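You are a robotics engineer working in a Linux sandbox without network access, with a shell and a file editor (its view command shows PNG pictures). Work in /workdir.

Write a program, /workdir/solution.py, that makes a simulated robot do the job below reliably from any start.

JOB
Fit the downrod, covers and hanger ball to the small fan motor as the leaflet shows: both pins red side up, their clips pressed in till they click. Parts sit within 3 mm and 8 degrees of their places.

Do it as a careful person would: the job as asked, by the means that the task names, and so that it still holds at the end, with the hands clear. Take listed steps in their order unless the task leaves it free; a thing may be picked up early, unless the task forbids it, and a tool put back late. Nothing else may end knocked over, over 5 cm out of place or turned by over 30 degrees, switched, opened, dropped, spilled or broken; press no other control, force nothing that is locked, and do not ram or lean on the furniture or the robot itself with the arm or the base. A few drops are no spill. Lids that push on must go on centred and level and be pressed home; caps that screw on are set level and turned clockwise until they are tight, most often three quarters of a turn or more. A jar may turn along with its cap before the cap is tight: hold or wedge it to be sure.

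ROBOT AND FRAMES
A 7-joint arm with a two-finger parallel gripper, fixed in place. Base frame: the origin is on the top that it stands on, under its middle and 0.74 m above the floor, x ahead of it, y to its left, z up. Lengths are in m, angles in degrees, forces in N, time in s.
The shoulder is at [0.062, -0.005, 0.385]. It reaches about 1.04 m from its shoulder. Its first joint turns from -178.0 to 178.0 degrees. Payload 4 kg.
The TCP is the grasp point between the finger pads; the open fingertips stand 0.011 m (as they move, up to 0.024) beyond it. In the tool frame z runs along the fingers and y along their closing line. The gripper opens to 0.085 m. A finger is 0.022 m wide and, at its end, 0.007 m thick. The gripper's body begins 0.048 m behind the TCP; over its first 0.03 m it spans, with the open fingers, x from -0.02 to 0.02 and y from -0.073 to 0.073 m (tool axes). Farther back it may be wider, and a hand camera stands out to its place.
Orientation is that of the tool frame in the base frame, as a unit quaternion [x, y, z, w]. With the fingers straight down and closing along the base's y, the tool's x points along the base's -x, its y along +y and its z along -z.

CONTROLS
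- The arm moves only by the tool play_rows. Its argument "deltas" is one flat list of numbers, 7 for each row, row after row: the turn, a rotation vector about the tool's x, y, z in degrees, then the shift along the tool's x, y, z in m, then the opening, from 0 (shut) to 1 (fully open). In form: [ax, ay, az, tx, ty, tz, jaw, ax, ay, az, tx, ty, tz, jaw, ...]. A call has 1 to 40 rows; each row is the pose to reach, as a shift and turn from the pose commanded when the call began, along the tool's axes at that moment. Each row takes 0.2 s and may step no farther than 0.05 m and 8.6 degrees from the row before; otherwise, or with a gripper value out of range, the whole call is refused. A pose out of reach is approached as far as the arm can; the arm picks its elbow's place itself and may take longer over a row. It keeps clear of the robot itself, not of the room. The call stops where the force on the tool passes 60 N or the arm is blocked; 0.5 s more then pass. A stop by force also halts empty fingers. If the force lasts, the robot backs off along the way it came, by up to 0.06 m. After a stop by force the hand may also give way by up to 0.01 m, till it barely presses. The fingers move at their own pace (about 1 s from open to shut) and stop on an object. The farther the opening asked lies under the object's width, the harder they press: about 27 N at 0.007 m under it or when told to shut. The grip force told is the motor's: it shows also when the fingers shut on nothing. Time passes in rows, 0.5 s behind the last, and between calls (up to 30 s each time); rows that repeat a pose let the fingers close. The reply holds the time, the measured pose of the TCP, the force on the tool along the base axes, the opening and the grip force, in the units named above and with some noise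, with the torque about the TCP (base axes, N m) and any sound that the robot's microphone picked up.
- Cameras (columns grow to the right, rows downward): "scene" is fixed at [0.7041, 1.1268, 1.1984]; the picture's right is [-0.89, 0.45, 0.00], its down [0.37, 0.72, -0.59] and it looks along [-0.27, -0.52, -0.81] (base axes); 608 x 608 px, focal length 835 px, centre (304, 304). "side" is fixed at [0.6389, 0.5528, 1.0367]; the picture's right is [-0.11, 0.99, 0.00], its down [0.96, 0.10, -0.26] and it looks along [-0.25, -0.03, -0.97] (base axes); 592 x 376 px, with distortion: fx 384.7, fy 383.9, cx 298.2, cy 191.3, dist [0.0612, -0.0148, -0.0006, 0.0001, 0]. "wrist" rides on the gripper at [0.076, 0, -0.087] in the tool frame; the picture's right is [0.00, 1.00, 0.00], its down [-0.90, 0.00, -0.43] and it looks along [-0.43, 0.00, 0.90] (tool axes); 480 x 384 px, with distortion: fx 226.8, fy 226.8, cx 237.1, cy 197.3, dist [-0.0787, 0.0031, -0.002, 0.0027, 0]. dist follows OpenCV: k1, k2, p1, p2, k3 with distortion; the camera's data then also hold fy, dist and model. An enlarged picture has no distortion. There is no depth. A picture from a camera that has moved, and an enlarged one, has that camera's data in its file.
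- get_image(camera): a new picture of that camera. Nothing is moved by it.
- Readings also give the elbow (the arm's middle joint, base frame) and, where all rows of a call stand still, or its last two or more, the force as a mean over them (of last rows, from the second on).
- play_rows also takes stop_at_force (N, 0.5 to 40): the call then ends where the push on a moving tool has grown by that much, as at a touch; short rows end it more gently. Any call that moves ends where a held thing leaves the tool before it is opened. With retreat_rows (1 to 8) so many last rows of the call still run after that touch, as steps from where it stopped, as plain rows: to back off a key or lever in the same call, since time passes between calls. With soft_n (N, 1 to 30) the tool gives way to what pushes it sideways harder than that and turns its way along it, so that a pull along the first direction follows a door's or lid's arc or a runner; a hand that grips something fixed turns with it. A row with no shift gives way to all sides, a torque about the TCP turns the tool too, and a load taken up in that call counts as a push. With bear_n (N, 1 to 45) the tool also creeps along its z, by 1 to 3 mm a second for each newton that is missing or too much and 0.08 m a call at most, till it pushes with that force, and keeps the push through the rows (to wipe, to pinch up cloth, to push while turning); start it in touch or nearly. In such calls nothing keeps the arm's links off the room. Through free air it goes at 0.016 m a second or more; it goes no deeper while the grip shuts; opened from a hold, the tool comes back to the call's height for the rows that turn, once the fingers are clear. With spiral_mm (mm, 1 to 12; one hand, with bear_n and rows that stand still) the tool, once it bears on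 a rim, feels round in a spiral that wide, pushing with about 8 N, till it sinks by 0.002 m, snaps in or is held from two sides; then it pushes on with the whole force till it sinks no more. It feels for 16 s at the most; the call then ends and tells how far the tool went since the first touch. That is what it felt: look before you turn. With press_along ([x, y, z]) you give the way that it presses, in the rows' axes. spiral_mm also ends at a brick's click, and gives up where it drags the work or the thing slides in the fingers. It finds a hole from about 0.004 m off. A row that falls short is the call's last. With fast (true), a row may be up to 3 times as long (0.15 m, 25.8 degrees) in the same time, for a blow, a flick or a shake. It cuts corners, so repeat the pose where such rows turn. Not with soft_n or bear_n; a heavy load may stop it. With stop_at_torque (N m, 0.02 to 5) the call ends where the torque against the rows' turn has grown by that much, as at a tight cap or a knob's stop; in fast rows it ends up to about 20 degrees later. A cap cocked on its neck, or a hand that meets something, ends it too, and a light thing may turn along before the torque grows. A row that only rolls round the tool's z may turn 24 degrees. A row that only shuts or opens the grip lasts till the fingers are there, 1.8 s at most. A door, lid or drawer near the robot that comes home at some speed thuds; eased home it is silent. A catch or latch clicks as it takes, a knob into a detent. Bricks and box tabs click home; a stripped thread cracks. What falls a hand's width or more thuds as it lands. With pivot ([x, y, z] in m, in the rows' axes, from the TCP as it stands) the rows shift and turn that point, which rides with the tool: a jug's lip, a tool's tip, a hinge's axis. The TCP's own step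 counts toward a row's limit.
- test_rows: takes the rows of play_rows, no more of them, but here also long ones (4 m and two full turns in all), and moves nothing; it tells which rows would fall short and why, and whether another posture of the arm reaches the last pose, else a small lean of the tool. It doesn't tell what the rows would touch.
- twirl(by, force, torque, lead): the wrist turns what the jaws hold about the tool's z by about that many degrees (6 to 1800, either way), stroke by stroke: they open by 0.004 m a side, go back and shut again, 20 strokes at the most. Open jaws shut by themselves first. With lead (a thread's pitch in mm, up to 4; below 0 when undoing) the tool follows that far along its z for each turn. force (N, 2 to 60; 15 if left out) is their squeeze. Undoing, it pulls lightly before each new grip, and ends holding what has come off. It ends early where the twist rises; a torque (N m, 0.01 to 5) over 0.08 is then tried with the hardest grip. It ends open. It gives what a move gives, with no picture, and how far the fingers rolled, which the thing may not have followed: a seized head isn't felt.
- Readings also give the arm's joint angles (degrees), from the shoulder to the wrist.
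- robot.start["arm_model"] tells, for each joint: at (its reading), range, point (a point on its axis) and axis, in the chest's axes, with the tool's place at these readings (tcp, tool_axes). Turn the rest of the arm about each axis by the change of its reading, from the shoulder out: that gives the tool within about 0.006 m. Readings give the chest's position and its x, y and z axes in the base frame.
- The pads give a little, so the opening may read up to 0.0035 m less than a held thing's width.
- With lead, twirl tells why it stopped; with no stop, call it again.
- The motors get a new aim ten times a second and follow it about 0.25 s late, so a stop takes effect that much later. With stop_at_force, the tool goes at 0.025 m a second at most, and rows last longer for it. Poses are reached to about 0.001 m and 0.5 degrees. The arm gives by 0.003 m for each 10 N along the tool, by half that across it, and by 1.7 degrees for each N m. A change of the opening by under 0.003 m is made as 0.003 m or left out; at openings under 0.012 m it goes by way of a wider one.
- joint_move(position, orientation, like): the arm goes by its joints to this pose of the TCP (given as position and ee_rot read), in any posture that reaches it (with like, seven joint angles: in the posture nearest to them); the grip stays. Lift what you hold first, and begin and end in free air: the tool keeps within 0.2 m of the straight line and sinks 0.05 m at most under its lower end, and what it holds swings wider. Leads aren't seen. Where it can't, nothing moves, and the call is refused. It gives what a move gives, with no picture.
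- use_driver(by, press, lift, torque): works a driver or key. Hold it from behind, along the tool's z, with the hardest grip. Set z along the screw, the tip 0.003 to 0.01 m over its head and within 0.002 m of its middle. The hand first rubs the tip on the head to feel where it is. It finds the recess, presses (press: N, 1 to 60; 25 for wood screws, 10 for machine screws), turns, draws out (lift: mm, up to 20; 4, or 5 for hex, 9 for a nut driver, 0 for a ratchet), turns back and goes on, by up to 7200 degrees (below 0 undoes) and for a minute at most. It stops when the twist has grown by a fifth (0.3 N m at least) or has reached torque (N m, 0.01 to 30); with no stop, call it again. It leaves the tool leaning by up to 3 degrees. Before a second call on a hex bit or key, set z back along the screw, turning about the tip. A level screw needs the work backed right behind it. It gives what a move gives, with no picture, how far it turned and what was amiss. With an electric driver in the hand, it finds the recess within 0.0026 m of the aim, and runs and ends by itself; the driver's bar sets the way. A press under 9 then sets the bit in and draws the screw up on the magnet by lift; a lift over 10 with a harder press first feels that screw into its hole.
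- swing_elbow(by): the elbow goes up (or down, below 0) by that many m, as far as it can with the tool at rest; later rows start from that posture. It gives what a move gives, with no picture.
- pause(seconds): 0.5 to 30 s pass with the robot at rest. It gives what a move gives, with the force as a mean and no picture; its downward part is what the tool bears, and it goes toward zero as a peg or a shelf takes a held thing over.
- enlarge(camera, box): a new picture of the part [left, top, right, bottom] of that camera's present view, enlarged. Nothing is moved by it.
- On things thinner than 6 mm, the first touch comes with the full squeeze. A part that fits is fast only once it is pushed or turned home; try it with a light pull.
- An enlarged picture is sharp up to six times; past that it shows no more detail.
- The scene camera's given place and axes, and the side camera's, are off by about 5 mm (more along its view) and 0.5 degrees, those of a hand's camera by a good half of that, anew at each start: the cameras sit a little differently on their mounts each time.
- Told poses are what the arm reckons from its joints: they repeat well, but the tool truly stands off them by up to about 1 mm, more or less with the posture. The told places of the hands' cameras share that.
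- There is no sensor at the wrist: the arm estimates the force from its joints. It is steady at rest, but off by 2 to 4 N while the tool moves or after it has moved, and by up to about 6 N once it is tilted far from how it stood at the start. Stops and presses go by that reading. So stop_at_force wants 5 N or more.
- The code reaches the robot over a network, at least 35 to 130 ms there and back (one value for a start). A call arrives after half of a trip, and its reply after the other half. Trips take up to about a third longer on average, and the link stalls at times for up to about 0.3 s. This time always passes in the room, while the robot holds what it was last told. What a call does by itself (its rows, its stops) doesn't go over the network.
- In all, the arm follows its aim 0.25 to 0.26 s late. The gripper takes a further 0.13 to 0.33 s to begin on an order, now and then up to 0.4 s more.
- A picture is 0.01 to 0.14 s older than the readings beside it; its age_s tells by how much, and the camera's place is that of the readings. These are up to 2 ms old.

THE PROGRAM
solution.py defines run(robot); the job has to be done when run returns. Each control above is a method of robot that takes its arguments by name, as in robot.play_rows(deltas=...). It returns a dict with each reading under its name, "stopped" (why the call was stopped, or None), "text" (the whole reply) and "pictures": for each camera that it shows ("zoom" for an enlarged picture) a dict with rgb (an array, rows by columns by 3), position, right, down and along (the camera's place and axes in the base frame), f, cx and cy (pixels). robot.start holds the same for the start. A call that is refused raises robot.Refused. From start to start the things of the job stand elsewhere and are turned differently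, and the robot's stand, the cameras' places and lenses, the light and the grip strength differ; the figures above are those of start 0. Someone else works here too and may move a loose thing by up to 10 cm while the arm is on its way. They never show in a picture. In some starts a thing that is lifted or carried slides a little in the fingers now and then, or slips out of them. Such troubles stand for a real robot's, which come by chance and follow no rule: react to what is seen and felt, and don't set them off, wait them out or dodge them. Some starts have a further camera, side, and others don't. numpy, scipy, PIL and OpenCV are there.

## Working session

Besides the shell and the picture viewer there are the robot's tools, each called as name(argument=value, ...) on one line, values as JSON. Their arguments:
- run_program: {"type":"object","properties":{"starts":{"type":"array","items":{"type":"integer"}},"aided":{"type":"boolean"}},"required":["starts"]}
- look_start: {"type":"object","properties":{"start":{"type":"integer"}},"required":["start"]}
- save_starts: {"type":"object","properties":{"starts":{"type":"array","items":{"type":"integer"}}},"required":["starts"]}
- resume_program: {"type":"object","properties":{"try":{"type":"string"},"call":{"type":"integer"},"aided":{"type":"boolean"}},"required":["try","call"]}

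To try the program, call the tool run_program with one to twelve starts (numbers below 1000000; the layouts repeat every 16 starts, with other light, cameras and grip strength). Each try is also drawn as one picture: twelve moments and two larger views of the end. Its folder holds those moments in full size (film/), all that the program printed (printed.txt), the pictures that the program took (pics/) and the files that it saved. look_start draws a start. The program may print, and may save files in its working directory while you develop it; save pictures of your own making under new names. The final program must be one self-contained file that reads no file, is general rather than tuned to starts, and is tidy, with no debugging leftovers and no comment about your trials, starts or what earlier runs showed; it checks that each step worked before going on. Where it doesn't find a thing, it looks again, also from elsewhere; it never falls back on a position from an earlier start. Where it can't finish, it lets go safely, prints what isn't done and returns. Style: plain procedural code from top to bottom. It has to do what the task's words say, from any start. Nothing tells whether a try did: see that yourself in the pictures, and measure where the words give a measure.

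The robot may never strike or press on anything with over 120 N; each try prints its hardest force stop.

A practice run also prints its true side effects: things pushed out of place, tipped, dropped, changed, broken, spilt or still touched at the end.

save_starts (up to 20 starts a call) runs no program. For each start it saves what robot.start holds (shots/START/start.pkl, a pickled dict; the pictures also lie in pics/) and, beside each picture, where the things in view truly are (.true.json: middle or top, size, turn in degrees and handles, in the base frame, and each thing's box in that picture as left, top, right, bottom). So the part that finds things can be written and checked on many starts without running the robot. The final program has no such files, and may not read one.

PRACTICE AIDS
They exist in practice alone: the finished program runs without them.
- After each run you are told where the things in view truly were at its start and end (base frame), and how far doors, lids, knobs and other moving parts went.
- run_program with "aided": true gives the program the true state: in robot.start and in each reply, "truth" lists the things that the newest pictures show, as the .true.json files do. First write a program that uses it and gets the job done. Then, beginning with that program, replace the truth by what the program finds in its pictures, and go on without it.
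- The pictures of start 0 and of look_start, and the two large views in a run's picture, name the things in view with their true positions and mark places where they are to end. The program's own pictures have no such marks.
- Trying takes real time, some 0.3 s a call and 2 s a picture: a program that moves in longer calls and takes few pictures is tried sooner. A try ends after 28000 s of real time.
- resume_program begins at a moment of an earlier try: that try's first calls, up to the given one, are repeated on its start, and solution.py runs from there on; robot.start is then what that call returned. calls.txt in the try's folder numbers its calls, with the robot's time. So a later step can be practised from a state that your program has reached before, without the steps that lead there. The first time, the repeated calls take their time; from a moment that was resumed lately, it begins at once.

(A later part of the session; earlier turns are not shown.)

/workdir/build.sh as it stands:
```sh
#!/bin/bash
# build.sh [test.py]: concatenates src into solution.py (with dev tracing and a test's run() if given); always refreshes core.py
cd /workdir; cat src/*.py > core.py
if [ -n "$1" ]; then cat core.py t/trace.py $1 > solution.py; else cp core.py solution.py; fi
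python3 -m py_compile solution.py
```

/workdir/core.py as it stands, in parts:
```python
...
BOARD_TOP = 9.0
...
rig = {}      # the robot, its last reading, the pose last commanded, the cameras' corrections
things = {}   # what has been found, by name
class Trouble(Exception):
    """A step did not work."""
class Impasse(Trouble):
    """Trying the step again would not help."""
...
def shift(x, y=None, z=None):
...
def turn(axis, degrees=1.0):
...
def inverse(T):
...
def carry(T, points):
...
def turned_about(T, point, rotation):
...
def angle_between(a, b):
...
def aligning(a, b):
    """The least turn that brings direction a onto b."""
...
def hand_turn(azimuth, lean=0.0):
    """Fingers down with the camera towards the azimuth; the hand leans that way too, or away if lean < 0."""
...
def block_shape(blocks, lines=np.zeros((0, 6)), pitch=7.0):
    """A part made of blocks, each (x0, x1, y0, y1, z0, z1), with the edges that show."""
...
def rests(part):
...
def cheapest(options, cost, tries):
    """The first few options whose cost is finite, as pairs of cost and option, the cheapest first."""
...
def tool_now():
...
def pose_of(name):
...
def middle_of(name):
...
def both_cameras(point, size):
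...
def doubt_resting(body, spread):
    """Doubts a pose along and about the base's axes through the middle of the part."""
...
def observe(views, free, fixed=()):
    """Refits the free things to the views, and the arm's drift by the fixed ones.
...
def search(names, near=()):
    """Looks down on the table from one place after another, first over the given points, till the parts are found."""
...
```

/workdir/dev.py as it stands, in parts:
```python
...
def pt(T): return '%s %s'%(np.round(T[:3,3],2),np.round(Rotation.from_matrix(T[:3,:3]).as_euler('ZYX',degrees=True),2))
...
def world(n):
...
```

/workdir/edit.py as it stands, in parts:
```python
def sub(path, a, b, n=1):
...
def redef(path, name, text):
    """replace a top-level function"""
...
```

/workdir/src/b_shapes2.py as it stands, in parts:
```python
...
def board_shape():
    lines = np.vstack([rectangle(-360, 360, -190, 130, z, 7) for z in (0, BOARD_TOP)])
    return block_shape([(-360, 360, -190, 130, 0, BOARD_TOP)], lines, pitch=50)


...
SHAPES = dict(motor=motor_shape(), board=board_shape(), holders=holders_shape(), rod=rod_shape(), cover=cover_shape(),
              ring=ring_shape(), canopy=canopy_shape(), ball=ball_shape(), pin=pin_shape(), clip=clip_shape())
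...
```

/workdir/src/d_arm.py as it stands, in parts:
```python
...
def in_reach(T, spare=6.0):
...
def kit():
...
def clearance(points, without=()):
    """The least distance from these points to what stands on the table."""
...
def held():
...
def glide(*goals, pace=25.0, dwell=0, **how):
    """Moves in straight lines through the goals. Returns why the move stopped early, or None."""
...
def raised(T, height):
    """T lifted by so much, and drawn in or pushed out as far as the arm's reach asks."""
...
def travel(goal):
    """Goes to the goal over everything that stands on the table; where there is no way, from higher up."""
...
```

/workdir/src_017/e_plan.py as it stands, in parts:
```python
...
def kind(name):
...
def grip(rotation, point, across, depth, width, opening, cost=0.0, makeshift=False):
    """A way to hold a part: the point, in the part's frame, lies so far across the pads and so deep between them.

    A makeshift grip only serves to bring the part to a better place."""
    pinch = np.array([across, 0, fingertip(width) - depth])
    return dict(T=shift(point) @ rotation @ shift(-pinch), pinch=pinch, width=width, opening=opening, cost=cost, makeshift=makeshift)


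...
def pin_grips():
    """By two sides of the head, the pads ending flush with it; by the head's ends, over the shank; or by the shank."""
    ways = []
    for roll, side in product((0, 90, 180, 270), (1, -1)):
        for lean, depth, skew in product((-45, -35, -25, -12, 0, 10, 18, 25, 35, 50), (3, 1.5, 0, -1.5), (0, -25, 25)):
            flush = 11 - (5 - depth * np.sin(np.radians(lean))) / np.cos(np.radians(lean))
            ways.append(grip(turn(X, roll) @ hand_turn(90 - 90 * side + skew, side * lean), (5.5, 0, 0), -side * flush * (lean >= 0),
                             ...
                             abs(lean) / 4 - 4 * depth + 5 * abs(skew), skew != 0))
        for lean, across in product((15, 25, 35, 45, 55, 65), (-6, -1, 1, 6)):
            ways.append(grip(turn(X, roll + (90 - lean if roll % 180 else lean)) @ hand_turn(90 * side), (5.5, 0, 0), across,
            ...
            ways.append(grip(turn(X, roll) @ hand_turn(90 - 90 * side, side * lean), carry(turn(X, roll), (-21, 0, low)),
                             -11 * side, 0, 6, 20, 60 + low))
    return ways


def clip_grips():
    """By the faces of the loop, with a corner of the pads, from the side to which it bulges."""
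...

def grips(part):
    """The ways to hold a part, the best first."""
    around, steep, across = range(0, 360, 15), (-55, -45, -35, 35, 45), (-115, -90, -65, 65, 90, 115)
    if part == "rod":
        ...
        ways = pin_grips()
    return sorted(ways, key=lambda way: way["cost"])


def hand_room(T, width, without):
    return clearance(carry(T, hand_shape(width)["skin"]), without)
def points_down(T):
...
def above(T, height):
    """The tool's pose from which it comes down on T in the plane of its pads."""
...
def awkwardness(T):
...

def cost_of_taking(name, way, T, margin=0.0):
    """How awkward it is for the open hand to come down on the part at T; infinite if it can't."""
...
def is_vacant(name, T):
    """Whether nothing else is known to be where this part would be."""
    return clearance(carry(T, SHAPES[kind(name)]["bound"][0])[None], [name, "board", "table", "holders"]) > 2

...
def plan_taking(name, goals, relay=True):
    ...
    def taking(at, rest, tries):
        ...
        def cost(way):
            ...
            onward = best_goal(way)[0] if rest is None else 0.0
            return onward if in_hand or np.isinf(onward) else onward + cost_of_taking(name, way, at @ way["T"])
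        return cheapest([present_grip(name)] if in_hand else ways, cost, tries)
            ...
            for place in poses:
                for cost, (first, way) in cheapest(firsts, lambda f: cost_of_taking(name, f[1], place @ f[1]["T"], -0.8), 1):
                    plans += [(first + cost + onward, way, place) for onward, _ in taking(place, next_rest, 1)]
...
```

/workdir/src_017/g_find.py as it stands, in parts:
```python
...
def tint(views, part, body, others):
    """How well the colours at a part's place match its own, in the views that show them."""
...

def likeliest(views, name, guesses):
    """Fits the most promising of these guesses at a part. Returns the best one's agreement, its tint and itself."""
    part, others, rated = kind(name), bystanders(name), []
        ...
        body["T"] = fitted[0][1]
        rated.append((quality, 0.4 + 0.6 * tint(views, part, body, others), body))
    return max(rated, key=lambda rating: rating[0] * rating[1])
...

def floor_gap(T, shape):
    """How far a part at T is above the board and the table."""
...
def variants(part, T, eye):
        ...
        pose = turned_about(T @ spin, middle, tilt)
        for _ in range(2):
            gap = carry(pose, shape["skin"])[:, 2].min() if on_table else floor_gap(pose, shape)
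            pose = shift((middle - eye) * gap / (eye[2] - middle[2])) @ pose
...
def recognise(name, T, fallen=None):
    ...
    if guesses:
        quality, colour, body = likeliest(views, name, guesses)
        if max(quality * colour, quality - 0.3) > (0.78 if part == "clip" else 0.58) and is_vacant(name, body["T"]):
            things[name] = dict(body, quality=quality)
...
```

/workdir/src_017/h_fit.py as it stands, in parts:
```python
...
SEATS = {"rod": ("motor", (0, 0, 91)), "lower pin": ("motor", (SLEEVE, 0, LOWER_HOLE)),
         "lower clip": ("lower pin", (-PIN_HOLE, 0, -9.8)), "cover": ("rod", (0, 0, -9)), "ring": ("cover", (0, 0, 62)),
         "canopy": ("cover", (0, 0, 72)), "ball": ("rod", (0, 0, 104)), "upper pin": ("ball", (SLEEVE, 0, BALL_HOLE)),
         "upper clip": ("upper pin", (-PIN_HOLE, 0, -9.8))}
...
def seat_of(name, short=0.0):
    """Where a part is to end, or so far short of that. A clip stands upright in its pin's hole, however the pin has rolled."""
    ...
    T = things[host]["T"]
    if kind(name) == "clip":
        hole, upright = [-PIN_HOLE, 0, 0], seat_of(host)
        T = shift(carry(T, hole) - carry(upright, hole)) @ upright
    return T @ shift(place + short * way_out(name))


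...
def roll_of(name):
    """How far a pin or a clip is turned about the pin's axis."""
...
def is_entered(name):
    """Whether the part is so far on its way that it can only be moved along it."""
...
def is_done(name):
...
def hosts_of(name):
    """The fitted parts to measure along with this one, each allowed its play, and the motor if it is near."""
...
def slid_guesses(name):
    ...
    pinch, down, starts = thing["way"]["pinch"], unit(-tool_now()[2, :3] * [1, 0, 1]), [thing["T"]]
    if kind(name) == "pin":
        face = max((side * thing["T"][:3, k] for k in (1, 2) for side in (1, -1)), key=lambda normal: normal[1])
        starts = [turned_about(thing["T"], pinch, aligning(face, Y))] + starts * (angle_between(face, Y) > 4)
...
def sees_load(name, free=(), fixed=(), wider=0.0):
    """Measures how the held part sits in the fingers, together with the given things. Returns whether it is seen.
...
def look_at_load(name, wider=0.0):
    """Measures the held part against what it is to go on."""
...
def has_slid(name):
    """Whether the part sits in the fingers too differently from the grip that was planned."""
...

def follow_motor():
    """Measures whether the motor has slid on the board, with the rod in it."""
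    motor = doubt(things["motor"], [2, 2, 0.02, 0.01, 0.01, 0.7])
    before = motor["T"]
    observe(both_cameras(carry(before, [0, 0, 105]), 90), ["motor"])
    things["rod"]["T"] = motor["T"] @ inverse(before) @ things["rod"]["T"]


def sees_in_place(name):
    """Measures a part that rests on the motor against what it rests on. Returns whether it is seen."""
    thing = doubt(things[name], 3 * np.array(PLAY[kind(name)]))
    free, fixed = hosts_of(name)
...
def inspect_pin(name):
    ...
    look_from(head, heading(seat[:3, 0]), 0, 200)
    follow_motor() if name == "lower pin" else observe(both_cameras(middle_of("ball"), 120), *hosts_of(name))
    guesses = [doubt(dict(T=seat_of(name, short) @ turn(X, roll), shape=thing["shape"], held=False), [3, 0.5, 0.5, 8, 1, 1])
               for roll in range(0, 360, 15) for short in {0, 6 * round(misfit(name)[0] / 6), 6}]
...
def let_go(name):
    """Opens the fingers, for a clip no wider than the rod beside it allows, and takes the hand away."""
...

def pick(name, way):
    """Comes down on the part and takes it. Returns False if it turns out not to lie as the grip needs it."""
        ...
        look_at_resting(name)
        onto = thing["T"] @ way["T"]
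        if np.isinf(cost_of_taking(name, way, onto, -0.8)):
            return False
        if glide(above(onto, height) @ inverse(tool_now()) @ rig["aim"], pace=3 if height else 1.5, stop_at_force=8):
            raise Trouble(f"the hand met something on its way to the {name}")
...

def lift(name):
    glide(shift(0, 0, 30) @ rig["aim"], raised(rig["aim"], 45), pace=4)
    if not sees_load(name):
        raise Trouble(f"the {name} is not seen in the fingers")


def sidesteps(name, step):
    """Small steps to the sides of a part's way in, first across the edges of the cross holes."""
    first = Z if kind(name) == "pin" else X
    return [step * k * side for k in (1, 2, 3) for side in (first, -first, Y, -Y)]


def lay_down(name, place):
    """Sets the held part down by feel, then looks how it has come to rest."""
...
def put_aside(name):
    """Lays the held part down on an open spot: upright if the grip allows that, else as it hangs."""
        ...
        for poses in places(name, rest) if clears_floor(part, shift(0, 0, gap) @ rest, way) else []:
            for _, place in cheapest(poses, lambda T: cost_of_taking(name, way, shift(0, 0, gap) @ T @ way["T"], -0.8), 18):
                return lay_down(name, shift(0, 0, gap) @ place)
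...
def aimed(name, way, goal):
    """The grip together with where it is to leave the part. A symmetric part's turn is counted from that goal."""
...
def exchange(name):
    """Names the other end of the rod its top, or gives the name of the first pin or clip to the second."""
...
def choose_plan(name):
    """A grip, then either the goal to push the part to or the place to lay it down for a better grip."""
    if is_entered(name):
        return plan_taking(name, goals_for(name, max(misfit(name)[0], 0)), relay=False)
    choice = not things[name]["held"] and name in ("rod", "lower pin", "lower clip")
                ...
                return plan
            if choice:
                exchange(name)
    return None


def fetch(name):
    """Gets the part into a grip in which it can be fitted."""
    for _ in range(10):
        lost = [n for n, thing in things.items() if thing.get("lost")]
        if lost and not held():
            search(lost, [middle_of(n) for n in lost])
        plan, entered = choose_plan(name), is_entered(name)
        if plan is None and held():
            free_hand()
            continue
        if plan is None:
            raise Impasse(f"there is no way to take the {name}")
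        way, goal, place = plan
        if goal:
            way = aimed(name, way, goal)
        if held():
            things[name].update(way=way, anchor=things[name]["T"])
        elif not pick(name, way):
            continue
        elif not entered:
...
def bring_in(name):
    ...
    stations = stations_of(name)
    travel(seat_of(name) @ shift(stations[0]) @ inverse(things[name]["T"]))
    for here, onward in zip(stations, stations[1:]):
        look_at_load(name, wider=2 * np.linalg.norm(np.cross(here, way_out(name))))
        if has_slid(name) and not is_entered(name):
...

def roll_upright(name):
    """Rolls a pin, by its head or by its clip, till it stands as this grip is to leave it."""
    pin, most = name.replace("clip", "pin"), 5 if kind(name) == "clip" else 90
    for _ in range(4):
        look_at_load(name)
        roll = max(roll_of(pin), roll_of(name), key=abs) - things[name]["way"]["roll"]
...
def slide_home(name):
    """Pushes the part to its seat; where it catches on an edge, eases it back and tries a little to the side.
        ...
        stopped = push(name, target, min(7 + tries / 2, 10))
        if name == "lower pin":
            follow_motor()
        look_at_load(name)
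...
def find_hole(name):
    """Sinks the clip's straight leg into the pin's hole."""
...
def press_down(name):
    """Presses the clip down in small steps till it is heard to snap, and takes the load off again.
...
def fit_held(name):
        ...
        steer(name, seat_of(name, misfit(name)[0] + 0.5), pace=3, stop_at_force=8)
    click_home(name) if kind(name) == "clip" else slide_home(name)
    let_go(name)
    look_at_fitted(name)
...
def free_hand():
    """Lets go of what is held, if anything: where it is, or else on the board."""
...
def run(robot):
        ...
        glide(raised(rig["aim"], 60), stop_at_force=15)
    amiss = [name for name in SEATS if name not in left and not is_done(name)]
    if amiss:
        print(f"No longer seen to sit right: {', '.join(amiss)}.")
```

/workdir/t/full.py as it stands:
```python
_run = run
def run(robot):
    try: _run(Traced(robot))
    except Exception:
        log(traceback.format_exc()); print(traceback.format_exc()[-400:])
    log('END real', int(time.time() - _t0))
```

```bash
cd /workdir && cat t/mock.py; cat t/q2.py; cat lg.py
```

```text
# kinematic dry run of the whole job on true layouts: perfect vision, joint_move always follows `like`
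import sys,time,core
from dev import *
class Mock:
    class Refused(Exception): pass
    def reply(s,T,q,w=None):
        s.T,s.q=T,q
        return {'position':T[:3,3]/1000,'ee_rot':Rotation.from_matrix(T[:3,:3]).as_quat(),'width':s.w/1000,'joint angles':q,'force':[0,0,0],'stopped':None,'heard':'snap'}
    def joint_move(s,position,like,orientation):
        T=shift(np.array(position)*1000); T[:3,:3]=Rotation.from_quat(orientation).as_matrix(); q=np.array(like)
        P=[chain(x)[0] for x in np.linspace(s.q,q,12)]
        s.notes.append((max(p[2,3] for p in P),max(p[2,2] for p in P),np.abs(q-s.q).max(),held(),np.round(q).astype(int)))
        return s.reply(T,q)
    def play_rows(s,deltas,**k):
        T0,q=s.T,s.q
        for r in np.reshape(deltas,(-1,7)):
            T=T0@shift(r[3:6]*1000)@turn(r[:3]); q2=settle_near(T,q)
            if q2 is None or beyond_range(q2,-0.5).any(): s.bad.append((s.step,None if q2 is None else np.round(q2).astype(int)))
            q=q if q2 is None else q2
        s.w=max(r[6]*85,s.hold)
        return s.reply(T,q)
    def pause(s,seconds): return s.reply(s.T,s.q)
core.observe=lambda *a,**k: 0.9
core.both_cameras=lambda *a: [None,None]
core.recognise=lambda *a,**k: True
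_share=core.share_in_sight
core.share_in_sight=lambda v,n: 1.0 if v is None else _share(v,n)
_st=core.stations_of
def st(name):
    r=_st(name)
    if 'clip' in name and r[0][2]!=44: print('   ',name,'station',r[0],core.shows_clip(name,[s for s in r if s[0]<0]),'cam',np.round(carry(inverse(kit()),camera_pose(rig['cameras']['scene'])[:3,3])))
    return r
core.stations_of=st
_pt=core.plan_taking
def pt_(name,goals,relay=True):
    r=_pt(name,goals,relay)
    if r and (r[2] is not None or r[1]['short']): print('   ',name,'relay' if r[2] is not None else 'short',pt(inverse(kit())@r[2]) if r[2] is not None else '',('makeshift' if r[0]['makeshift'] else ''),'w %.0f'%r[0]['width'],pt(r[0]['T']))
    return r
core.plan_taking=pt_
_pick=core.pick
def pick(name,way):
    m=rig['robot']; m.hold=way['width']; return _pick(name,way)
core.pick=pick
def click_home(name): push(name,0,5); things[name]['clicked']=True
core.click_home=click_home
for n in map(int,sys.argv[1:]):
    world(n); m=Mock(); m.T,m.q,m.w,m.hold,m.notes,m.bad=rig['tool'],rig['joints'],85,0,[],[]; rig['robot']=m
    for a,b in (('pin 1','lower pin'),('pin 2','upper pin'),('clip 1','lower clip'),('clip 2','upper clip')): things[b]=things.pop(a)
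    t=time.process_time(); print("layout",n,flush=True)
    try:
        m.step='over'; over(-230,-50)
        for name in SEATS:
            m.step=name; m.notes=[]; fit_part(name)
            for z,up,dq,h,q in m.notes:
                if up>-0.2 or dq>250 or (h and z>450): print('   ',name,'held' if h else 'free','z %.0f up %.2f dq %.0f'%(z,up,dq),q)
    except Trouble as e: print('   FAILED',name,e)
    seen=set(); print('   bad',[b for b in m.bad if not (b[0] in seen or seen.add(b[0]))],'cpu %.0f'%(time.process_time()-t),flush=True)
from dev import *
import glob,core
run='017_start137'
state(run,521)
way,goal,place=choose_plan('ball'); way=aimed('ball',way,goal)
v=view(run,222); T=v['reading']; q=rig['joints']; print(q)
Tb,h=v['things']['ball']
rig.update(aim=T,tool=T,width=32); things['ball'].update(T=Tb,held=True,way=way)
G=seat_of('ball',72)@inverse(Tb); print(pt(inverse(kit())@G))
P=postures(G,q); print(P)
pts=hand_points(32)
for lv in (0,130,160,190,220,280,340,400):
    up,down=climb(T,q,lv,pts),climb(G,P[0],lv,pts)
    print(lv,up is not None,down is not None, up and down and swing_is_clear(up[1],down[1],pts))
for r in islice(routes(G),3): print([np.round(h[1]) for h in r[1]], len(r[0]))
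# lg.py run pattern before after [nth]: compact log excerpt
import sys,re
L=[l.rstrip() for l in open(f'runs/{sys.argv[1]}/log.txt')]
out=[]
for l in L:
    if re.match(r' #\d+ (enlarge|get_image|pause)',l): continue
    if l.startswith('   view'):
        if out and out[-1].startswith('v'): out[-1]+=' '+l.split()[1]
        else: out.append('v'+l.split()[1])
        continue
    l=re.sub(r"\{'stop_at_force': (\d+)\}",r'S\1',l); l=re.sub(r'\s+',' ',l).replace('[ ','[').replace(' ]',']').replace('play_ ','').replace('. ',' ').replace('.]',']')
    out.append(l.strip())
hits=[i for i,l in enumerate(out) if re.search(sys.argv[2],l)]
i=hits[int(sys.argv[5]) if len(sys.argv)>5 else 0]
print('\n'.join(l[:190] for l in out[max(0,i-int(sys.argv[3])):i+int(sys.argv[4])+1]))
```

```bash
cd /workdir && cat > /tmp/e1.py <<'EOF'
from edit import *
# board reaches down into the table, so that depth in it is told from its top and sides
sub('b_shapes2.py','block_shape([(-360, 360, -190, 130, 0, BOARD_TOP)], lines, pitch=50)','block_shape([(-360, 360, -190, 130, -20, BOARD_TOP)], lines, pitch=50)')

# ---- planner
sub('e_plan.py','''def hand_room(T, width, without):''','''def floor_distance(part, T):
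    """How far a part at T is off the board and the table; below zero, how deep it is in them."""
    points = carry(inverse(kit()) @ T, SHAPES[part]["skin"])
    return float(min(SHAPES["board"]["distance"](points).min(), points[:, 2].min()))


def hand_room(T, width, without):''')
redef('e_plan.py','cost_of_taking','''
def cost_of_taking(name, way, pose, margin=0.0):
    """How awkward it is for the open hand to come down on the part at this pose; infinite if it can't."""
    T = pose @ way["T"]
    if not (points_down(T) and in_reach(T, 6 + 3 * margin) and in_reach(above(T, 45), 6 + 3 * margin)):
        return np.inf
    gap, margin = floor_distance(kind(name), pose), margin - 0.6 * way["tight"]
    T = shift(0, 0, -gap * (abs(gap) < 2.5)) @ T   # a part that seems all but to touch the floor does
    clear = (min(hand_room(T, w, [name]) for w in (way["width"], way["opening"])) > 1.0 + margin
             and hand_room(T, way["opening"], [name, "board"]) > 1.0 + margin
             and hand_room(T, way["opening"], [name, "board", "table"]) > 2.5 + margin
             and all(hand_room(above(T, h), way["opening"], [name]) > 4 + 3 * min(margin, 0) for h in (15, 30, 50, 80, 120, 170)))
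    return way["cost"] + max(awkwardness(T), awkwardness(above(T, 45))) if clear else np.inf
''')
sub('e_plan.py','''             and hand_room(T, way["opening"], [name, "board"]) > 1.0 + margin
''','')
sub('e_plan.py','cost=cost, makeshift=makeshift)','cost=cost,\n                makeshift=makeshift, tight=False)')
sub('e_plan.py','''    return sorted(ways, key=lambda way: way["cost"])''','''    ways += [dict(way, opening=way["width"] + 6, cost=way["cost"] + 250, tight=True) for way in ways if part != "clip"]
    return sorted(ways, key=lambda way: way["cost"])''')
sub('e_plan.py','''def grips(part):
    """The ways to hold a part, the best first."""''','''@cache
def grips(part):
    """The ways to hold a part, the best first. Tight ones, for want of room, open less and go nearer to things."""''')
sub('e_plan.py','cost_of_taking(name, way, at @ way["T"])','cost_of_taking(name, way, at)')
sub('e_plan.py','cost_of_taking(name, f[1], place @ f[1]["T"], -0.8)','cost_of_taking(name, f[1], place, -0.8)')
sub('h_fit.py','cost_of_taking(name, way, shift(0, 0, gap) @ T @ way["T"], -0.8)','cost_of_taking(name, way, shift(0, 0, gap) @ T, -0.8)')
sub('e_plan.py','''    return clearance(carry(T, SHAPES[kind(name)]["bound"][0])[None], [name, "board", "table", "holders"]) > 2''',
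'''    column = carry(T, SHAPES[kind(name)]["bound"][0]) + np.outer(range(-8, 9, 4), Z)
    return clearance(column, [name, "board", "table", "holders"]) > 2''')
sub('e_plan.py','''        for lean, across in product((15, 25, 35, 45, 55, 65), (-6, -1, 1, 6)):''','''        for lean, across in product((0, 15, 25, 35, 45, 55, 65), (-9, -6, -1, 1, 6, 9)):''')
sub('e_plan.py','''                             -11 * side, 0, 6, 20, 60 + low))
''','''                             -11 * side, 0, 6, 20, 60 + low))
    for roll, side, lean, along, depth in product(range(0, 360, 15), (1, -1), (-40, -20, 0, 20, 40), (-14, -22, -32), (3, 1.2)):
        ways.append(grip(turn(X, roll) @ hand_turn(90 - 90 * side, side * lean), (along, 0, 0), 8 * side * np.sign(lean),
                         depth, 6, 16, 130 + abs(lean) / 2 - along - 5 * depth, True))
''')

# ---- recognition
redef('g_find.py','floor_gap','')
sub('g_find.py','''        for _ in range(2):
            gap = carry(pose, shape["skin"])[:, 2].min() if on_table else floor_gap(pose, shape)''','''        for _ in range(4):
            gap = carry(pose, shape["skin"])[:, 2].min() if on_table else floor_distance(part, pose)''')
sub('g_find.py','''def likeliest(views, name, guesses):
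    """Fits the most promising of these guesses at a part. Returns the best one's agreement, its tint and itself."""''',
'''def likeliest(views, name, guesses, resting=False):
    """Fits the most promising of these guesses at a part. Returns the best one's agreement, its likeness and itself.

    The likeness goes by the colours and, for a part that rests on the floor, by whether it touches that."""''')
sub('g_find.py','''        rated.append((quality, 0.4 + 0.6 * tint(views, part, body, others), body))''',
'''        afloat = np.clip(abs(floor_distance(part, body["T"])) - 2, 0, 4) if resting else 0
        rated.append((quality, (0.4 + 0.6 * tint(views, part, body, others)) * (1 - 0.06 * afloat), body))''')
sub('g_find.py','''        quality, colour, body = likeliest(views, name, guesses)
        if max(quality * colour, quality - 0.3)''','''        quality, likeness, body = likeliest(views, name, guesses, resting=fallen is not None)
        if max(quality * likeness, quality - 0.3)''')
EOF
python3 /tmp/e1.py && grep -n "cost_of_taking" src/*.py; python3 lg.py 017_start130 ">> lift lower clip" 12 8; grep -n "lift.*clip" runs/017_start130/log.txt
```

```text
src/e_plan.py:121:def cost_of_taking(name, way, pose, margin=0.0):
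src/e_plan.py:211:            return onward if in_hand or np.isinf(onward) else onward + cost_of_taking(name, way, at)
src/e_plan.py:225:                for cost, (first, way) in cheapest(firsts, lambda f: cost_of_taking(name, f[1], place, -0.8), 1):
src/h_fit.py:239:        if np.isinf(cost_of_taking(name, way, onto, -0.8)):
src/h_fit.py:289:            for _, place in cheapest(poses, lambda T: cost_of_taking(name, way, shift(0, 0, gap) @ T, -0.8), 18):
#211 t 318.6 [-158.4 -110.4 130.8] [179.8 5.1 -179.9] F [0.8 1 -2.4] w 13.3
#212 joint t 322.3 [-140.8 -86 129.8] [91.4 40.5 -176.3] F [0.6 0.2 -1.1] w 12.9 [-21 71 -2 50 -38 76 -55]
#213 t 323.3 [-141.2 -86.8 103.9] [91.4 40.4 -176.2] F [-0.3 1 -0.8] w 12.9
v99 100
OBSERVE ok ['lower clip'] [] 0.90 [[0.91, 0.79], [0.89, 0.79]] drift [-0 -0.2 0] [0 0 -0]
lower clip change [0.5 -0.1 -0.1] [0.3 -0.3 0.3] now [-145.5 -114.9 13.6] [-0.6 2.5 -0.3]
#217 S8 t 328.1 [-142.5 -88.1 74.3] [91.6 40.3 -176.9] F [-0.7 -0.6 -1.6] w 12.9
v101 102
OBSERVE ok ['lower clip'] [] 0.89 [[0.89, 0.78], [0.88, 0.78]] drift [-0 -0.4 0] [0 0 0]
lower clip change [0.5 -0 -0.1] [0.3 -0.3 0] now [-145.1 -114.9 13.5] [-0.3 2.3 -0.2]
#221 S8 t 332.7 [-143.2 -88.1 59.2] [91.6 40.3 -176.8] F [-0.3 0.6 -2.3] w 12.9
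#222 t 334.2 [-143.3 -88.1 59.3] [91.1 40.1 -177.6] F [0.5 1.3 -1.4] w 1.4
>> lift lower clip
#223 t 337.3 [-142.8 -88.3 104.4] [91.1 40.1 -177.6] F [-0.7 0.2 -1.5] w 1.4
v103 104
OBSERVE ok ['lower clip'] [] 0.90 [[0.93, 0.32], [0.87, 0.88]] drift [-0.1 -0.3 0.1] [0 -0 -0]
lower clip change [0.1 -1 0.1] [0.5 -0.1 -0.6] now [-144.6 -115.1 58.5] [0 1.9 -0.7]
>> bring_in lower clip
v105
shows [-30 0 44] True
STATIONS lower clip [[-30.0, 0.0, 44.0], [0.0, 0.0, 24.0]]
458:>> lift lower clip
1176:>> lift upper clip
1246:>> lift upper clip
```

```bash
cd /workdir && python3 lg.py 017_start130 ">> lift upper clip" 14 14; grep -h -B1 -A1 ">> lift.*clip" runs/017*/log.txt | grep "^ #" | sed -e 's/play_//' | cut -c1-130 | head -50
```

```text
v230 231
OBSERVE ok ['upper clip'] [] 0.87 [[0.77, 0.79], [0.96, 0.79]] drift [0 -0.4 0] [0 0 0]
upper clip change [0.2 -0.2 -0.1] [0.4 1.4 0.3] now [-204.8 -114.6 13.6] [0.4 1.4 0.3]
#534 t 843.0 [-203.9 -69.7 109] [90 25.1 -180] F [0.9 1.2 -2.4] w 12.9
#535 joint t 845.0 [-202.2 -109.6 115.5] [90.4 -0.4 -178.6] F [1.6 1.3 -1.3] w 12.9 [0 71 1 38 -1 70 -88]
v232 233
OBSERVE ok ['upper clip'] [] 0.90 [[0.86, 0.77], [0.95, 0.77]] drift [-0.9 -0.1 -0.4] [0 -0 -0]
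upper clip change [0.1 0.6 -0.6] [1.7 1.1 -0.4] now [-204.7 -114 13] [2.1 2.5 -0]
#539 S8 t 849.7 [-202 -109.7 85] [91.9 -0 -177.6] F [1 0.8 -1.3] w 12.9
v234 235
OBSERVE ok ['upper clip'] [] 0.89 [[0.91, 0.77], [0.88, 0.62]] drift [-1.1 -0.2 -0.5] [0 -0 -0]
upper clip change [0.2 -0.2 -0.3] [0.3 -0.2 -0.1] now [-204.5 -114.2 12.7] [2.4 2.3 -0.1]
#543 S8 t 854.5 [-202.7 -108.8 68.7] [92.4 -0.1 -177.6] F [1.8 0.2 0.2] w 12.9
#544 t 856.1 [-203.2 -108.6 69.1] [92.7 0.4 -177.7] F [2.5 -0.3 0.4] w 1.4
>> lift upper clip
#545 t 859.1 [-208.2 -108 123.5] [92.7 0.3 -176.4] F [-0.7 -0.3 7.1] w 0.0
TROUBLE the upper clip slipped out of the fingers
>> recover upper clip
#546 t 860.0 [-204.3 -108.5 115.2] [92.8 0.3 -177.5] F [2.7 0.4 0.5] w 0.0 STOP row 1: the held thing left the tool; th
>> inspect_pin upper pin
#547 t 861.3 [-204 -108.7 129.5] [92.8 0.3 -177.6] F [2 -0.6 -0.3] w 0.0
#548 joint t 865.5 [34 -0.9 320.2] [-0.1 0.2 179.8] F [1.4 0.7 -2.1] w 0.0 [4 29 29 88 -15 67 -152]
v236 237
OBSERVE ok ['ball', 'rod'] [] 0.89 [[0.87, 0.69], [0.89, 1.0]] drift [-3 -1.7 -0.4] [0 -0.1 0.1]
ball change [3.4 -0.7 -0.2] [0.5 0.3 -0] now [5.3 -0.6 194.5] [0.2 0.2 -0] misfit [-0.6 3.2 2.3]
rod change [0.1 -0.1 0.1] [0.5 1.6 0.6] now [-0.9 -0.6 91.2] [-0.6 2 1] misfit [0.2 0.6 2.5]
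v238 239
LIKELIEST upper pin of 72 q 0.87 colour 0.98 [22.9 -0.5 226.9] [0.5 -0.2 -5.4] cpu 4
>> search
 #197   t 290.7 [-147.7  -89.1   60.6] [ 89.2  32.1 177.8] F [-0.8 -0.5  1.1] w 1.1   
 #198   t 293.7 [-147.8  -89.4  105.4] [ 89.2  32.1 177.8] F [-1.7 -0.5  0.6] w 1.1   
 #219   t 292.6 [-144.1  -88.4   60. ] [-89.8 -32.4 178.3] F [-1.   1.  -0.4] w 1.2   
 #220   t 295.6 [-143.9  -88.8  105.6] [-89.8 -32.4 178.3] F [-0.1  0.2 -3.1] w 1.2   
 #543   t 821.7 [-203.9 -109.5   70.8] [-90.6  -0.5 177.9] F [-0.4 -0.1 -1.2] w 1.2   
 #544   t 824.6 [-204.2 -109.9  116.4] [-90.6  -0.5 177.9] F [-0.4  0.4 -2.7] w 1.2   
 #222   t 334.2 [-143.3  -88.1   59.3] [  91.1   40.1 -177.6] F [ 0.5  1.3 -1.4] w 1.4   
 #223   t 337.3 [-142.8  -88.3  104.4] [  91.1   40.1 -177.6] F [-0.7  0.2 -1.5] w 1.4   
 #544   t 856.1 [-203.2 -108.6   69.1] [  92.7    0.4 -177.7] F [ 2.5 -0.3  0.4] w 1.4   
 #545   t 859.1 [-208.2 -108.   123.5] [  92.7    0.3 -176.4] F [-0.7 -0.3  7.1] w 0.0   
 #578   t 909.2 [-195.6 -113.7   72. ] [ 92.1   0.2 180. ] F [ 2.4 -0.1  0.3] w 1.4   
 #579   t 912.3 [-195.5 -113.9  116.6] [ 92.1   0.2 180. ] F [ 1.2 -0.3 -1.5] w 1.4   
 #221   t 306.7 [-143.5  -89.2   62.5] [  91.1   25.  -178. ] F [-0.4  1.8  0.9] w 1.1   
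 #222   t 309.8 [-143.3  -88.5  108.5] [  91.2   25.  -177.9] F [ 0.2 -0.4 -1.1] w 1.1   
 #588   t 921.4 [-203.5 -108.6   72.8] [-89.6  -0.6 178.3] F [0.2 0.4 1.3] w 1.1   
 #589   t 924.4 [-203.7 -108.2  117.3] [-89.6  -0.6 178.3] F [-0.1 -0.5  0.4] w 1.1   
 #275   t 354.6 [-143.4  -88.    61.9] [  90.8   32.6 -177.3] F [0.4 1.5 0.4] w 1.4   
 #276   t 357.7 [-144.2  -88.8  106.8] [  90.8   32.6 -177.3] F [1.7 0.4 0.2] w 1.4   
 #211   t 292.5 [-143.6  -88.7   62.3] [-91.8 -32.7 178. ] F [-0.3 -1.6  0. ] w 1.3   
 #212   t 295.5 [-143.6  -88.   106.4] [-91.8 -32.7 178. ] F [-1.2  0.1 -1.3] w 1.3   
 #223   t 306.3 [-143.7  -88.1   62.7] [-89.5 -32.9 178. ] F [-1.   1.8 -0.5] w 1.2   
 #224   t 309.3 [-143.5  -87.7  107. ] [-89.5 -32.9 178. ] F [ 0.1  1.6 -0.7] w 1.2   
 #562   t 846.4 [-203.6 -108.    71. ] [-90.4  -0.8 178.2] F [-0.   1.4 -0.7] w 1.2   
 #563   t 849.4 [-203.5 -108.1  115.7] [-90.4  -0.8 178.2] F [-0.   1.6 -0.6] w 1.2   
 #210   t 288.4 [-143.9  -86.4   57.7] [  91.9   40.2 -177.6] F [-1.8  0.4 -2.9] w 1.1   
 #211   t 291.4 [-144.2  -86.3  103.5] [  91.9   40.2 -177.6] F [-2.3  0.7 -2.9] w 1.1   
 #544   t 764.0 [-203.2 -109.9   70.4] [-91.   -0.6 177.7] F [-0.9  0.8 -2.4] w 1.1   
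 #545   t 766.9 [-203.4 -109.6  115.5] [-91.   -0.6 177.8] F [-0.9  0.5 -2.7] w 1.1   
 #245   t 365.1 [-144.1  -89.1   60.9] [  91.    32.9 -177.4] F [0.4 1.3 1.6] w 1.3   
 #246   t 368.1 [-143.8  -89.   105.1] [  90.9   32.9 -177.5] F [ 0.1  0.9 -1.8] w 1.3   
 #639   t 974.5 [-203.1 -110.5   69.9] [-91.1  -0.  177.9] F [-0.6  0.3  0.6] w 1.3   
 #640   t 977.4 [-203.5 -110.3  115.6] [-91.2  -0.  177.9] F [ 0.6  0.6 -1.9] w 1.3   
 #706   t 1070.8 [-148.2 -110.4   73.8] [ -91.7   -1.4 -177. ] F [1.3 0.4 0.3] w 1.3   
 #707   t 1073.8 [-148.7 -110.6  118.5] [ -91.8   -1.6 -177.1] F [-0.4 -0.8 -1.7] w 1.3   
 #352   t 609.9 [-145.   -89.7   60.7] [  91.6   32.1 -178.2] F [0.5 0.2 0.3] w 1.3   
 #353   t 612.9 [-145.6  -89.5  105.7] [  91.6   32.1 -178.4] F [ 2.1  0.4 -1.2] w 1.3   
 #221   t 306.7 [-142.7  -89.2   62.2] [  90.9   31.7 -177.9] F [-1.1  0.8 -0.4] w 1.2   
 #222   t 309.7 [-142.3  -89.2  106.7] [  90.9   31.7 -177.9] F [-0.8  0.5 -3.7] w 1.2   
 #549   t 805.5 [-202.3 -108.3   69.8] [  90.8    0.4 -177.7] F [-2.3  0.7 -0.8] w 1.2   
 #550   t 808.4 [-202.3 -108.5  114.7] [  90.8    0.5 -177.9] F [-1.3 -0.1 -3.1] w 1.2   
 #215   t 308.1 [-143.8  -89.    62.4] [  91.4   31.9 -177.9] F [ 2.  -0.1  2.3] w 1.1   
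 #216   t 311.0 [-143.9  -89.2  107.8] [  91.4   31.9 -177.9] F [ 2.7 -0.2 -0.6] w 1.1   
 #537   t 803.6 [-203.5 -109.8   70.1] [-89.9  -0.2 178.1] F [2.1 3.2 1.3] w 1.1   
 #538   t 806.6 [-204.  -109.9  114.7] [-89.9  -0.2 178.1] F [1.5 1.3 0.6] w 1.1   
```

```bash
cd /workdir && cat > /tmp/e2.py <<'EOF'
from edit import *
# ---- clip squared in its slot, lifted by feel
sub('h_fit.py','''def pick(name, way):''','''def as_gripped(name):
    """The pose in which a part is to be taken. A clip that leans in its block is set square, or it would jam there."""
    T = things[name]["T"]
    if kind(name) != "clip" or T[2, 2] < 0.95 or is_entered(name):
        return T
    across = kit()[:3, 0] * np.sign(kit()[:3, 0] @ T[:3, 0])
    return turned_about(T, carry(T, [0, 2.4, 5]), aligning(T[:3, 0], across))


def pick(name, way):''')
sub('h_fit.py','''        onto = thing["T"] @ way["T"]
        if np.isinf(cost_of_taking(name, way, onto, -0.8)):
            return False
''','''        if np.isinf(cost_of_taking(name, way, as_gripped(name), -0.8)):
            return False
        onto = as_gripped(name) @ way["T"]
''')
redef('h_fit.py','lift','''
def lift(name):
    """Lifts the part that was just taken; one that sticks is left where it is."""
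    start = rig["aim"]
    if glide(shift(0, 0, 14) @ start, pace=2.5, stop_at_force=9 if kind(name) == "clip" else 20):
        glide(start, pace=2, stop_at_force=9)
        let_go(name)
        raise Trouble(f"the {name} sticks")
    glide(shift(0, 0, 30) @ start, raised(start, 45), pace=5)
    if not sees_load(name):
        raise Trouble(f"the {name} is not seen in the fingers")
''')
# ---- the motor is followed with all on it
redef('h_fit.py','follow_motor','''
def follow_motor():
    """Measures whether the motor has slid on the board, by the lowest part that shows, and moves all on it along."""
    stack = ["motor"] + [n for n in SEATS if is_entered(n) and not things[n]["held"] and not things[n].get("lost")]
    lead, height = ("ball", 220) if "ball" in stack else ("rod", 215) if "cover" in stack else ("motor", 105)
    before = doubt_resting(things[lead], [2, 2, 0.02, 0.01, 0.01, 0.7])["T"]
    observe(both_cameras(carry(things["motor"]["T"], height * Z), 90), [lead])
    slid = things[lead]["T"] @ inverse(before)
    for name in stack:
        things[name]["T"] = slid @ (before if name == lead else things[name]["T"])
''')
sub('h_fit.py','''    follow_motor() if name == "lower pin" else observe(both_cameras(middle_of("ball"), 120), *hosts_of(name))
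''','''    follow_motor()
''')
sub('h_fit.py','''        if name == "lower pin":
            follow_motor()''','''        if kind(name) == "pin":
            follow_motor()''')
sub('h_fit.py','''    travel(seat_of(name) @ shift(stations[0]) @ inverse(things[name]["T"]))
''','''    travel(seat_of(name) @ shift(stations[0]) @ inverse(things[name]["T"]))
    follow_motor()
''')
# ---- after the click only the pin is measured
redef('h_fit.py','roll_upright','''
def roll_by(pin, degrees):
    """Turns the hand about the pin's axis."""
    axis, angles = pose_of(pin), np.linspace(0, degrees, 2 + int(abs(degrees) / 10))[1:]
    glide(*[turned_about(rig["aim"], axis[:3, 3], turn(axis[:3, 0], a)) for a in angles], pace=1, stop_at_force=8)


def roll_upright(name):
    """Rolls the held pin in its hole till it stands as this grip is to leave it."""
    for _ in range(4):
        look_at_load(name)
        roll = roll_of(name) - things[name]["way"]["roll"]
        if abs(roll) < 3.5:
            return
        roll_by(name, -np.clip(0.9 * roll, -90, 90))
''')
redef('h_fit.py','click_home','''
def click_home(name):
    """Presses the held clip into its pin and, if that has rolled the pin, rolls it back."""
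    pin, rig["heard"] = SEATS[name][0], ""
    find_hole(name)
    press_down(name)
    if "snap" not in rig["heard"]:
        raise Trouble(f"the {name} did not click")
    things[name]["clicked"] = True
    for _ in range(3):
        if not sees_in_place(pin) or abs(roll_of(pin)) < 3.5:
            break
        roll_by(pin, -np.clip(0.9 * roll_of(pin), -5, 5))
    things[name]["T"] = inverse(tool_now()) @ seat_of(name)
''')
sub('h_fit.py','''    click_home(name) if kind(name) == "clip" else slide_home(name)
''','''    if kind(name) == "clip":
        click_home(name)
    else:
        slide_home(name)
''')
sub('h_fit.py','''    amiss = [name for name in SEATS if name not in left and not is_done(name)]
    if amiss:
        print(f"No longer seen to sit right: {', '.join(amiss)}.")
''','')
# ---- last resorts
sub('h_fit.py','''            if choice:
                exchange(name)
    return None
''','''            if choice:
                exchange(name)
    if not things[name]["held"]:
        for _, way in cheapest(grips(kind(name)), lambda way: cost_of_taking(name, way, things[name]["T"]), 12):
            return way, None, None
    return None
''')
sub('h_fit.py','''    """A grip, then either the goal to push the part to or the place to lay it down for a better grip."""''',
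'''    """A grip, then either the goal to push the part to or the place to lay it down for a better grip.

    As a last resort there is neither: the part is just to be taken out of its corner."""''')
redef('h_fit.py','fetch','''
def fetch(name):
    """Gets the part into a grip in which it can be fitted. Where there is none, it looks at the part anew, once."""
    looked_anew = False
    for _ in range(12):
        lost = [n for n, thing in things.items() if thing.get("lost")]
        if lost and not held():
            search(lost, [middle_of(n) for n in lost])
        plan, entered = choose_plan(name), is_entered(name)
        if plan is None and held():
            free_hand()
        elif plan is None and (looked_anew or entered):
            break
        elif plan is None:
            things[name]["lost"] = looked_anew = True
        elif follow_plan(name, *plan):
            return
    raise Impasse(f"there is no way to take the {name}")
''')
sub('h_fit.py','''def fetch(name):''','''def follow_plan(name, way, goal, place):
    """Takes the part as planned, and lays it down again if that is the plan. Returns whether it is held ready to be fitted."""
    entered = is_entered(name)
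    if goal:
        way = aimed(name, way, goal)
    if held():
        things[name].update(way=way, anchor=things[name]["T"])
    elif not pick(name, way):
        return False
    elif not entered:
        lift(name)
    if has_slid(name):
        return False
    if place is not None:
        lay_down(name, place)
    elif goal is None:
        put_aside(name)
    return goal is not None


def fetch(name):''')
sub('h_fit.py','''        plan, entered = choose_plan(name), is_entered(name)
        if plan is None and held():
            free_hand()
        elif plan is None and (looked_anew or entered):''','''        plan = choose_plan(name)
        if plan is None and held():
            free_hand()
        elif plan is None and (looked_anew or is_entered(name)):''')
EOF
python3 /tmp/e2.py && ./build.sh t/full.py
cat > t/p8.py <<'EOF'
# planner statistics on parts dropped at plausible places (incl. astride the board's edge)
import sys,core,time,warnings
from dev import *
from scipy.optimize import minimize
warnings.simplefilter('ignore')
rng=np.random.default_rng(int(sys.argv[1])); which=sys.argv[2]; reps=int(sys.argv[3])
def dense(part):
    s=SHAPES[part]
    if part=='pin': return np.vstack([s['skin'],np.array([(x,3*np.cos(a),3*np.sin(a)) for x in np.arange(-39,0,1.) for a in np.arange(0,6.28,.5)])])
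    return s['skin']
def gap(T,P):
    x,y,z=carry(T,P).T
    return np.min(z-9*((np.abs(x)<360)&(y>-190)&(y<130)))
def settle_part(part,T):
    P=dense(part); com=np.array([-4.,0,0]) if part=='pin' else SHAPES[part]['bound'][0]; c=carry(T,com)
    def pose(a):
        U=turned_about(T,c,turn(np.r_[a,0])); return shift(0,0,-gap(U,P))@U
    r=minimize(lambda a: carry(pose(a),com)[2],[0,0],method='Nelder-Mead',options=dict(initial_simplex=[[0,0],[3,0],[0,3]]))
    return pose(r.x)
cases=dict(pin=[('upper pin',0)]*4+[('lower pin',0),('upper pin',1)],big=[('rod',1),('ball',1),('ball',2),('cover',1),('cover',0),('canopy',1),('canopy',0),('ring',0)],clip=[('lower clip',1),('upper clip',2)])[which]
bad=0
for rep in range(reps):
    name,ri=cases[rep%len(cases)]
    n=int(rng.integers(16)); world(n); K=kit()
    for a,b in (('pin 1','lower pin'),('pin 2','upper pin'),('clip 1','lower clip'),('clip 2','upper clip')): things[b]=things.pop(a)
    for m in SEATS:
        if m==name: break
        things[m]['T']=seat_of(m)
    if name=='lower pin': things['upper pin']['T']=shift(0,0,5000)@things['upper pin']['T']
    part=kind(name); base=carry(inverse(K),things[name]['T'][:3,3])
    for _ in range(200):
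        xy=np.clip(base[:2]*rng.uniform(.6,1)+rng.normal(0,35,2),[-380,-212],[380,150])
        T=shift(*xy,9)@turn(Z,rng.uniform(0,360))@rests(part)[ri]@(turn(Z,rng.uniform(0,360)) if part in('rod','ball') else turn(X,90*rng.integers(4)) if part=='pin' else np.eye(4))
        T=K@settle_part(part,T)
        if clearance(carry(T,SHAPES[part]['skin']),[name,'board','table'])>1: break
    things[name]['T']=T; out=[]; t=time.process_time()
    for k in range(5):
        r=choose_plan(name)
        out.append('NONE' if r is None else 'w%.0f%s%s'%(r[0]['width'],'T'*r[0]['tight'],' done' if r[1] else ' aside' if r[2] is None else ' tilt %.0f'%angle_between(r[2][:3,2],Z)))
        if r is None or r[2] is None: break
        things[name]['T']=r[2]
    bad+=out[-1]=='NONE'
    print(name,ri,'layout',n,pt((inverse(K)@T).round(3)),out,'cpu %.0f'%(time.process_time()-t),flush=True)
print('bad',bad,'of',reps)
EOF
(timeout 560 python3 -m t.p8 1 pin 40 > /tmp/p8a.txt 2>&1 &) ; timeout 560 python3 -m t.p8 2 big 24 > /tmp/p8b.txt 2>&1; sleep 5; cat /tmp/p8a.txt /tmp/p8b.txt
```

```text
upper pin 0 layout 7 [152.57 -62.    14.98] [145.12  -4.34 -90.  ] ['w11 tilt 7', 'w12 done'] cpu 5
upper pin 0 layout 3 [198.15 -11.46  15.96] [174.68  -5.81   0.01] ['w12 done'] cpu 5
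upper pin 0 layout 15 [ 184.82 -112.45   15.96] [ 99.67  -5.81 180.  ] ['w11 tilt 174', 'w6 tilt 90', 'w6 tilt 7', 'w12 done'] cpu 75
upper pin 0 layout 2 [ -36.71 -118.05   15.96] [-53.05  -5.81   0.  ] ['w12T done'] cpu 6
lower pin 0 layout 9 [ -75.82 -131.12   14.98] [-176.1    -4.36  -90.01] ['w11 tilt 7', 'w12 done'] cpu 4
upper pin 1 layout 12 [-54.06 -95.33  20.  ] [-52.11  90.     0.  ] ['NONE'] cpu 30
upper pin 0 layout 10 [-104.38 -137.7    14.98] [  2.55  -4.36 -90.01] ['w14 tilt 90', 'w11 tilt 7', 'w12 done'] cpu 14
upper pin 0 layout 13 [140.54  37.94  15.96] [  77.46   -5.81 -180.  ] ['w11 tilt 174', 'w6 tilt 90', 'w6 tilt 7', 'w12 done'] cpu 84
upper pin 0 layout 11 [   9.41 -173.07   15.96] [ 173.58   -5.78 -179.99] ['w12 tilt 174', 'w6 tilt 90', 'w6 tilt 7', 'w12 done'] cpu 91
upper pin 0 layout 5 [ 112.74 -214.33    7.58] [-122.27    8.63   89.99] ['w11T tilt 7', 'w12 done'] cpu 7
lower pin 0 layout 3 [  28.82 -205.89    5.98] [ 22.58  -4.35 -90.  ] ['w11 tilt 90', 'w11 tilt 7', 'w12 done'] cpu 15
upper pin 1 layout 13 [131.82  27.17  20.  ] [68.9 90.   0. ] ['w6 tilt 7', 'w12 done'] cpu 5
upper pin 0 layout 2 [ -67.76 -107.15   15.96] [ 151.62   -5.8  -180.  ] ['w11 tilt 174', 'w6 tilt 90', 'w6 tilt 7', 'w12 done'] cpu 87
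upper pin 0 layout 1 [249.82 -73.75  15.96] [-124.61   -5.79    0.01] ['w12 done'] cpu 4
upper pin 0 layout 6 [  37.17 -152.89   14.98] [131.39  -4.35  90.  ] ['w14 tilt 90', 'w11 tilt 7', 'w12 done'] cpu 18
upper pin 0 layout 7 [ 111.46 -103.31   15.96] [102.18  -5.8   -0.01] ['w12 done'] cpu 4
lower pin 0 layout 5 [210.14  55.3   15.96] [-83.23  -5.79   0.  ] ['w12T done'] cpu 1
rod 1 layout 13 [ 73.57 105.92  19.29] [29.87 45.   90.  ] ['NONE'] cpu 48
ball 1 layout 4 [246.93  67.14  34.81] [  53.3    70.69 -130.18] ['w32 tilt 102', 'w32 done'] cpu 9
ball 2 layout 8 [248.01  23.78  60.2 ] [-114.33    0.   -180.  ] ['w46 tilt 180', 'w46 tilt 103', 'w32 done'] cpu 48
cover 1 layout 3 [ 218.94 -185.53   50.57] [-169.89   73.71  113.69] ['w36 tilt 96', 'w36 done'] cpu 19
cover 0 layout 12 [ 183.43 -181.99    7.18] [164.64  -2.56  -9.57] ['w36 done'] cpu 6
canopy 1 layout 7 [-293.88  -81.48   29.69] [-88.6   49.89 -18.55] ['w4 done'] cpu 5
canopy 0 layout 4 [-253.34  -35.61    9.  ] [91.78  0.    0.  ] ['w4 done'] cpu 5
ring 0 layout 0 [-267.86 -112.19    9.  ] [146.17   0.     0.  ] ['w58 done'] cpu 4
rod 1 layout 13 [101.6  -66.67  19.29] [163.81 -15.01  90.  ] ['NONE'] cpu 42
ball 1 layout 15 [203.99  -6.88  34.81] [-138.98   70.68 -130.16] ['w32 tilt 102', 'w32 done'] cpu 9
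ball 2 layout 10 [273.03  -1.64  60.2 ] [ 42.08   0.   180.  ] ['w46 tilt 103', 'w32 done'] cpu 29
cover 1 layout 3 [258.34 -95.79  50.57] [  90.19   73.69 -113.72] ['w36 done'] cpu 5
cover 0 layout 0 [192.29  -7.5    9.  ] [-116.05    0.      0.  ] ['w36 done'] cpu 7
canopy 1 layout 15 [-199.81   47.07   29.69] [-75.8   49.9  -18.54] ['w4 done'] cpu 10
canopy 0 layout 6 [-216.15  -18.56    9.  ] [102.06   0.     0.  ] ['w4 done'] cpu 4
ring 0 layout 15 [-166.13   -3.45    9.  ] [168.58   0.     0.  ] ['w58 done'] cpu 5
rod 1 layout 8 [164.7   12.22  19.29] [ 37.17 -45.   -90.  ] ['w21 aside'] cpu 64
ball 1 layout 5 [200.67  28.89  34.81] [-12.16 -70.7  130.17] ['w32 tilt 102', 'w32 done'] cpu 15
ball 2 layout 10 [156.13 105.27  60.2 ] [136.7   0.  180. ] ['w46 tilt 180', 'w46 tilt 103', 'w32 done'] cpu 61
cover 1 layout 4 [ 117.1  -114.12   50.57] [ 165.92   73.7  -113.69] ['w36 tilt 96', 'w36 done'] cpu 27
cover 0 layout 4 [ 181.17 -108.9     9.  ] [177.31   0.     0.  ] ['w36 done'] cpu 9
canopy 1 layout 13 [-122.06   29.82   29.69] [126.61  49.89 -18.56] ['NONE'] cpu 14
canopy 0 layout 11 [-196.85   32.57    9.  ] [173.57   0.     0.  ] ['w4 done'] cpu 5
ring 0 layout 11 [ -84.43 -188.65    7.57] [163.81  -4.02 -15.16] ['w58 done'] cpu 5
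bad 3 of 24
```

```bash
cd /workdir && for r in runs/01[4567]_start*; do echo "$(basename $r): $(grep -a -E "TROUBLE.*(slipped|not seen)|SLID\? .* True" $r/log.txt 2>/dev/null| sed -e 's/TROUBLE the//' -e 's/ out of the fingers//' | tr '\n' ';' | cut -c1-250) lifts=$(grep -ac '>> lift' $r/log.txt)"; done
```

```text
014_start11:  lifts=10
014_start4:  cover is not seen in the fingers; cover slipped; lifts=4
014_start9:  upper pin slipped; lifts=4
015_start101:  lower pin slipped; lifts=3
015_start102:  lifts=3
015_start103:  lower pin slipped; lower pin slipped; lifts=10
015_start104:  lifts=4
015_start106:  lifts=3
015_start108:  lifts=0
015_start109:  lifts=3
015_start111:  lifts=2
015_start96:  lifts=3
015_start97:  lifts=4
015_start98:  lifts=3
015_start99:  lifts=6
016_start112:  lifts=4
016_start113:  lifts=3
016_start114:  upper pin slipped; upper pin is not seen where it was; lifts=8
016_start115:  rod is not seen in the fingers; rod is not seen in the fingers; rod is not seen in the fingers; rod is not seen in the fingers; rod is not seen in the fingers; rod is not seen in the fingers; rod is not seen in the fingers; rod is not seen in the fi lifts=1
016_start117:  lifts=3
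016_start119:  lifts=10
016_start120:  lifts=1
016_start122:  canopy is not seen where it was; lifts=9
016_start124:  cover is not seen in the fingers; upper clip slipped; lifts=11
016_start125:  cover is not seen where it was; lifts=10
016_start126:  lifts=3
016_start127:  lifts=0
017_start128:  lifts=5
017_start129:  lifts=11
017_start130:  upper clip slipped; lifts=11
017_start131: SLID? lower pin True; canopy is not seen where it was; lifts=11
017_start132: SLID? lower clip True; upper pin slipped; lifts=8
017_start133:  upper pin is not seen where it was; lifts=8
017_start134:  lifts=11
017_start135:  lifts=10
017_start136: SLID? cover True;SLID? cover True; lifts=13
017_start137:  lower pin slipped; lower pin slipped; lifts=13
017_start140:  lifts=11
017_start143:  lifts=11
```

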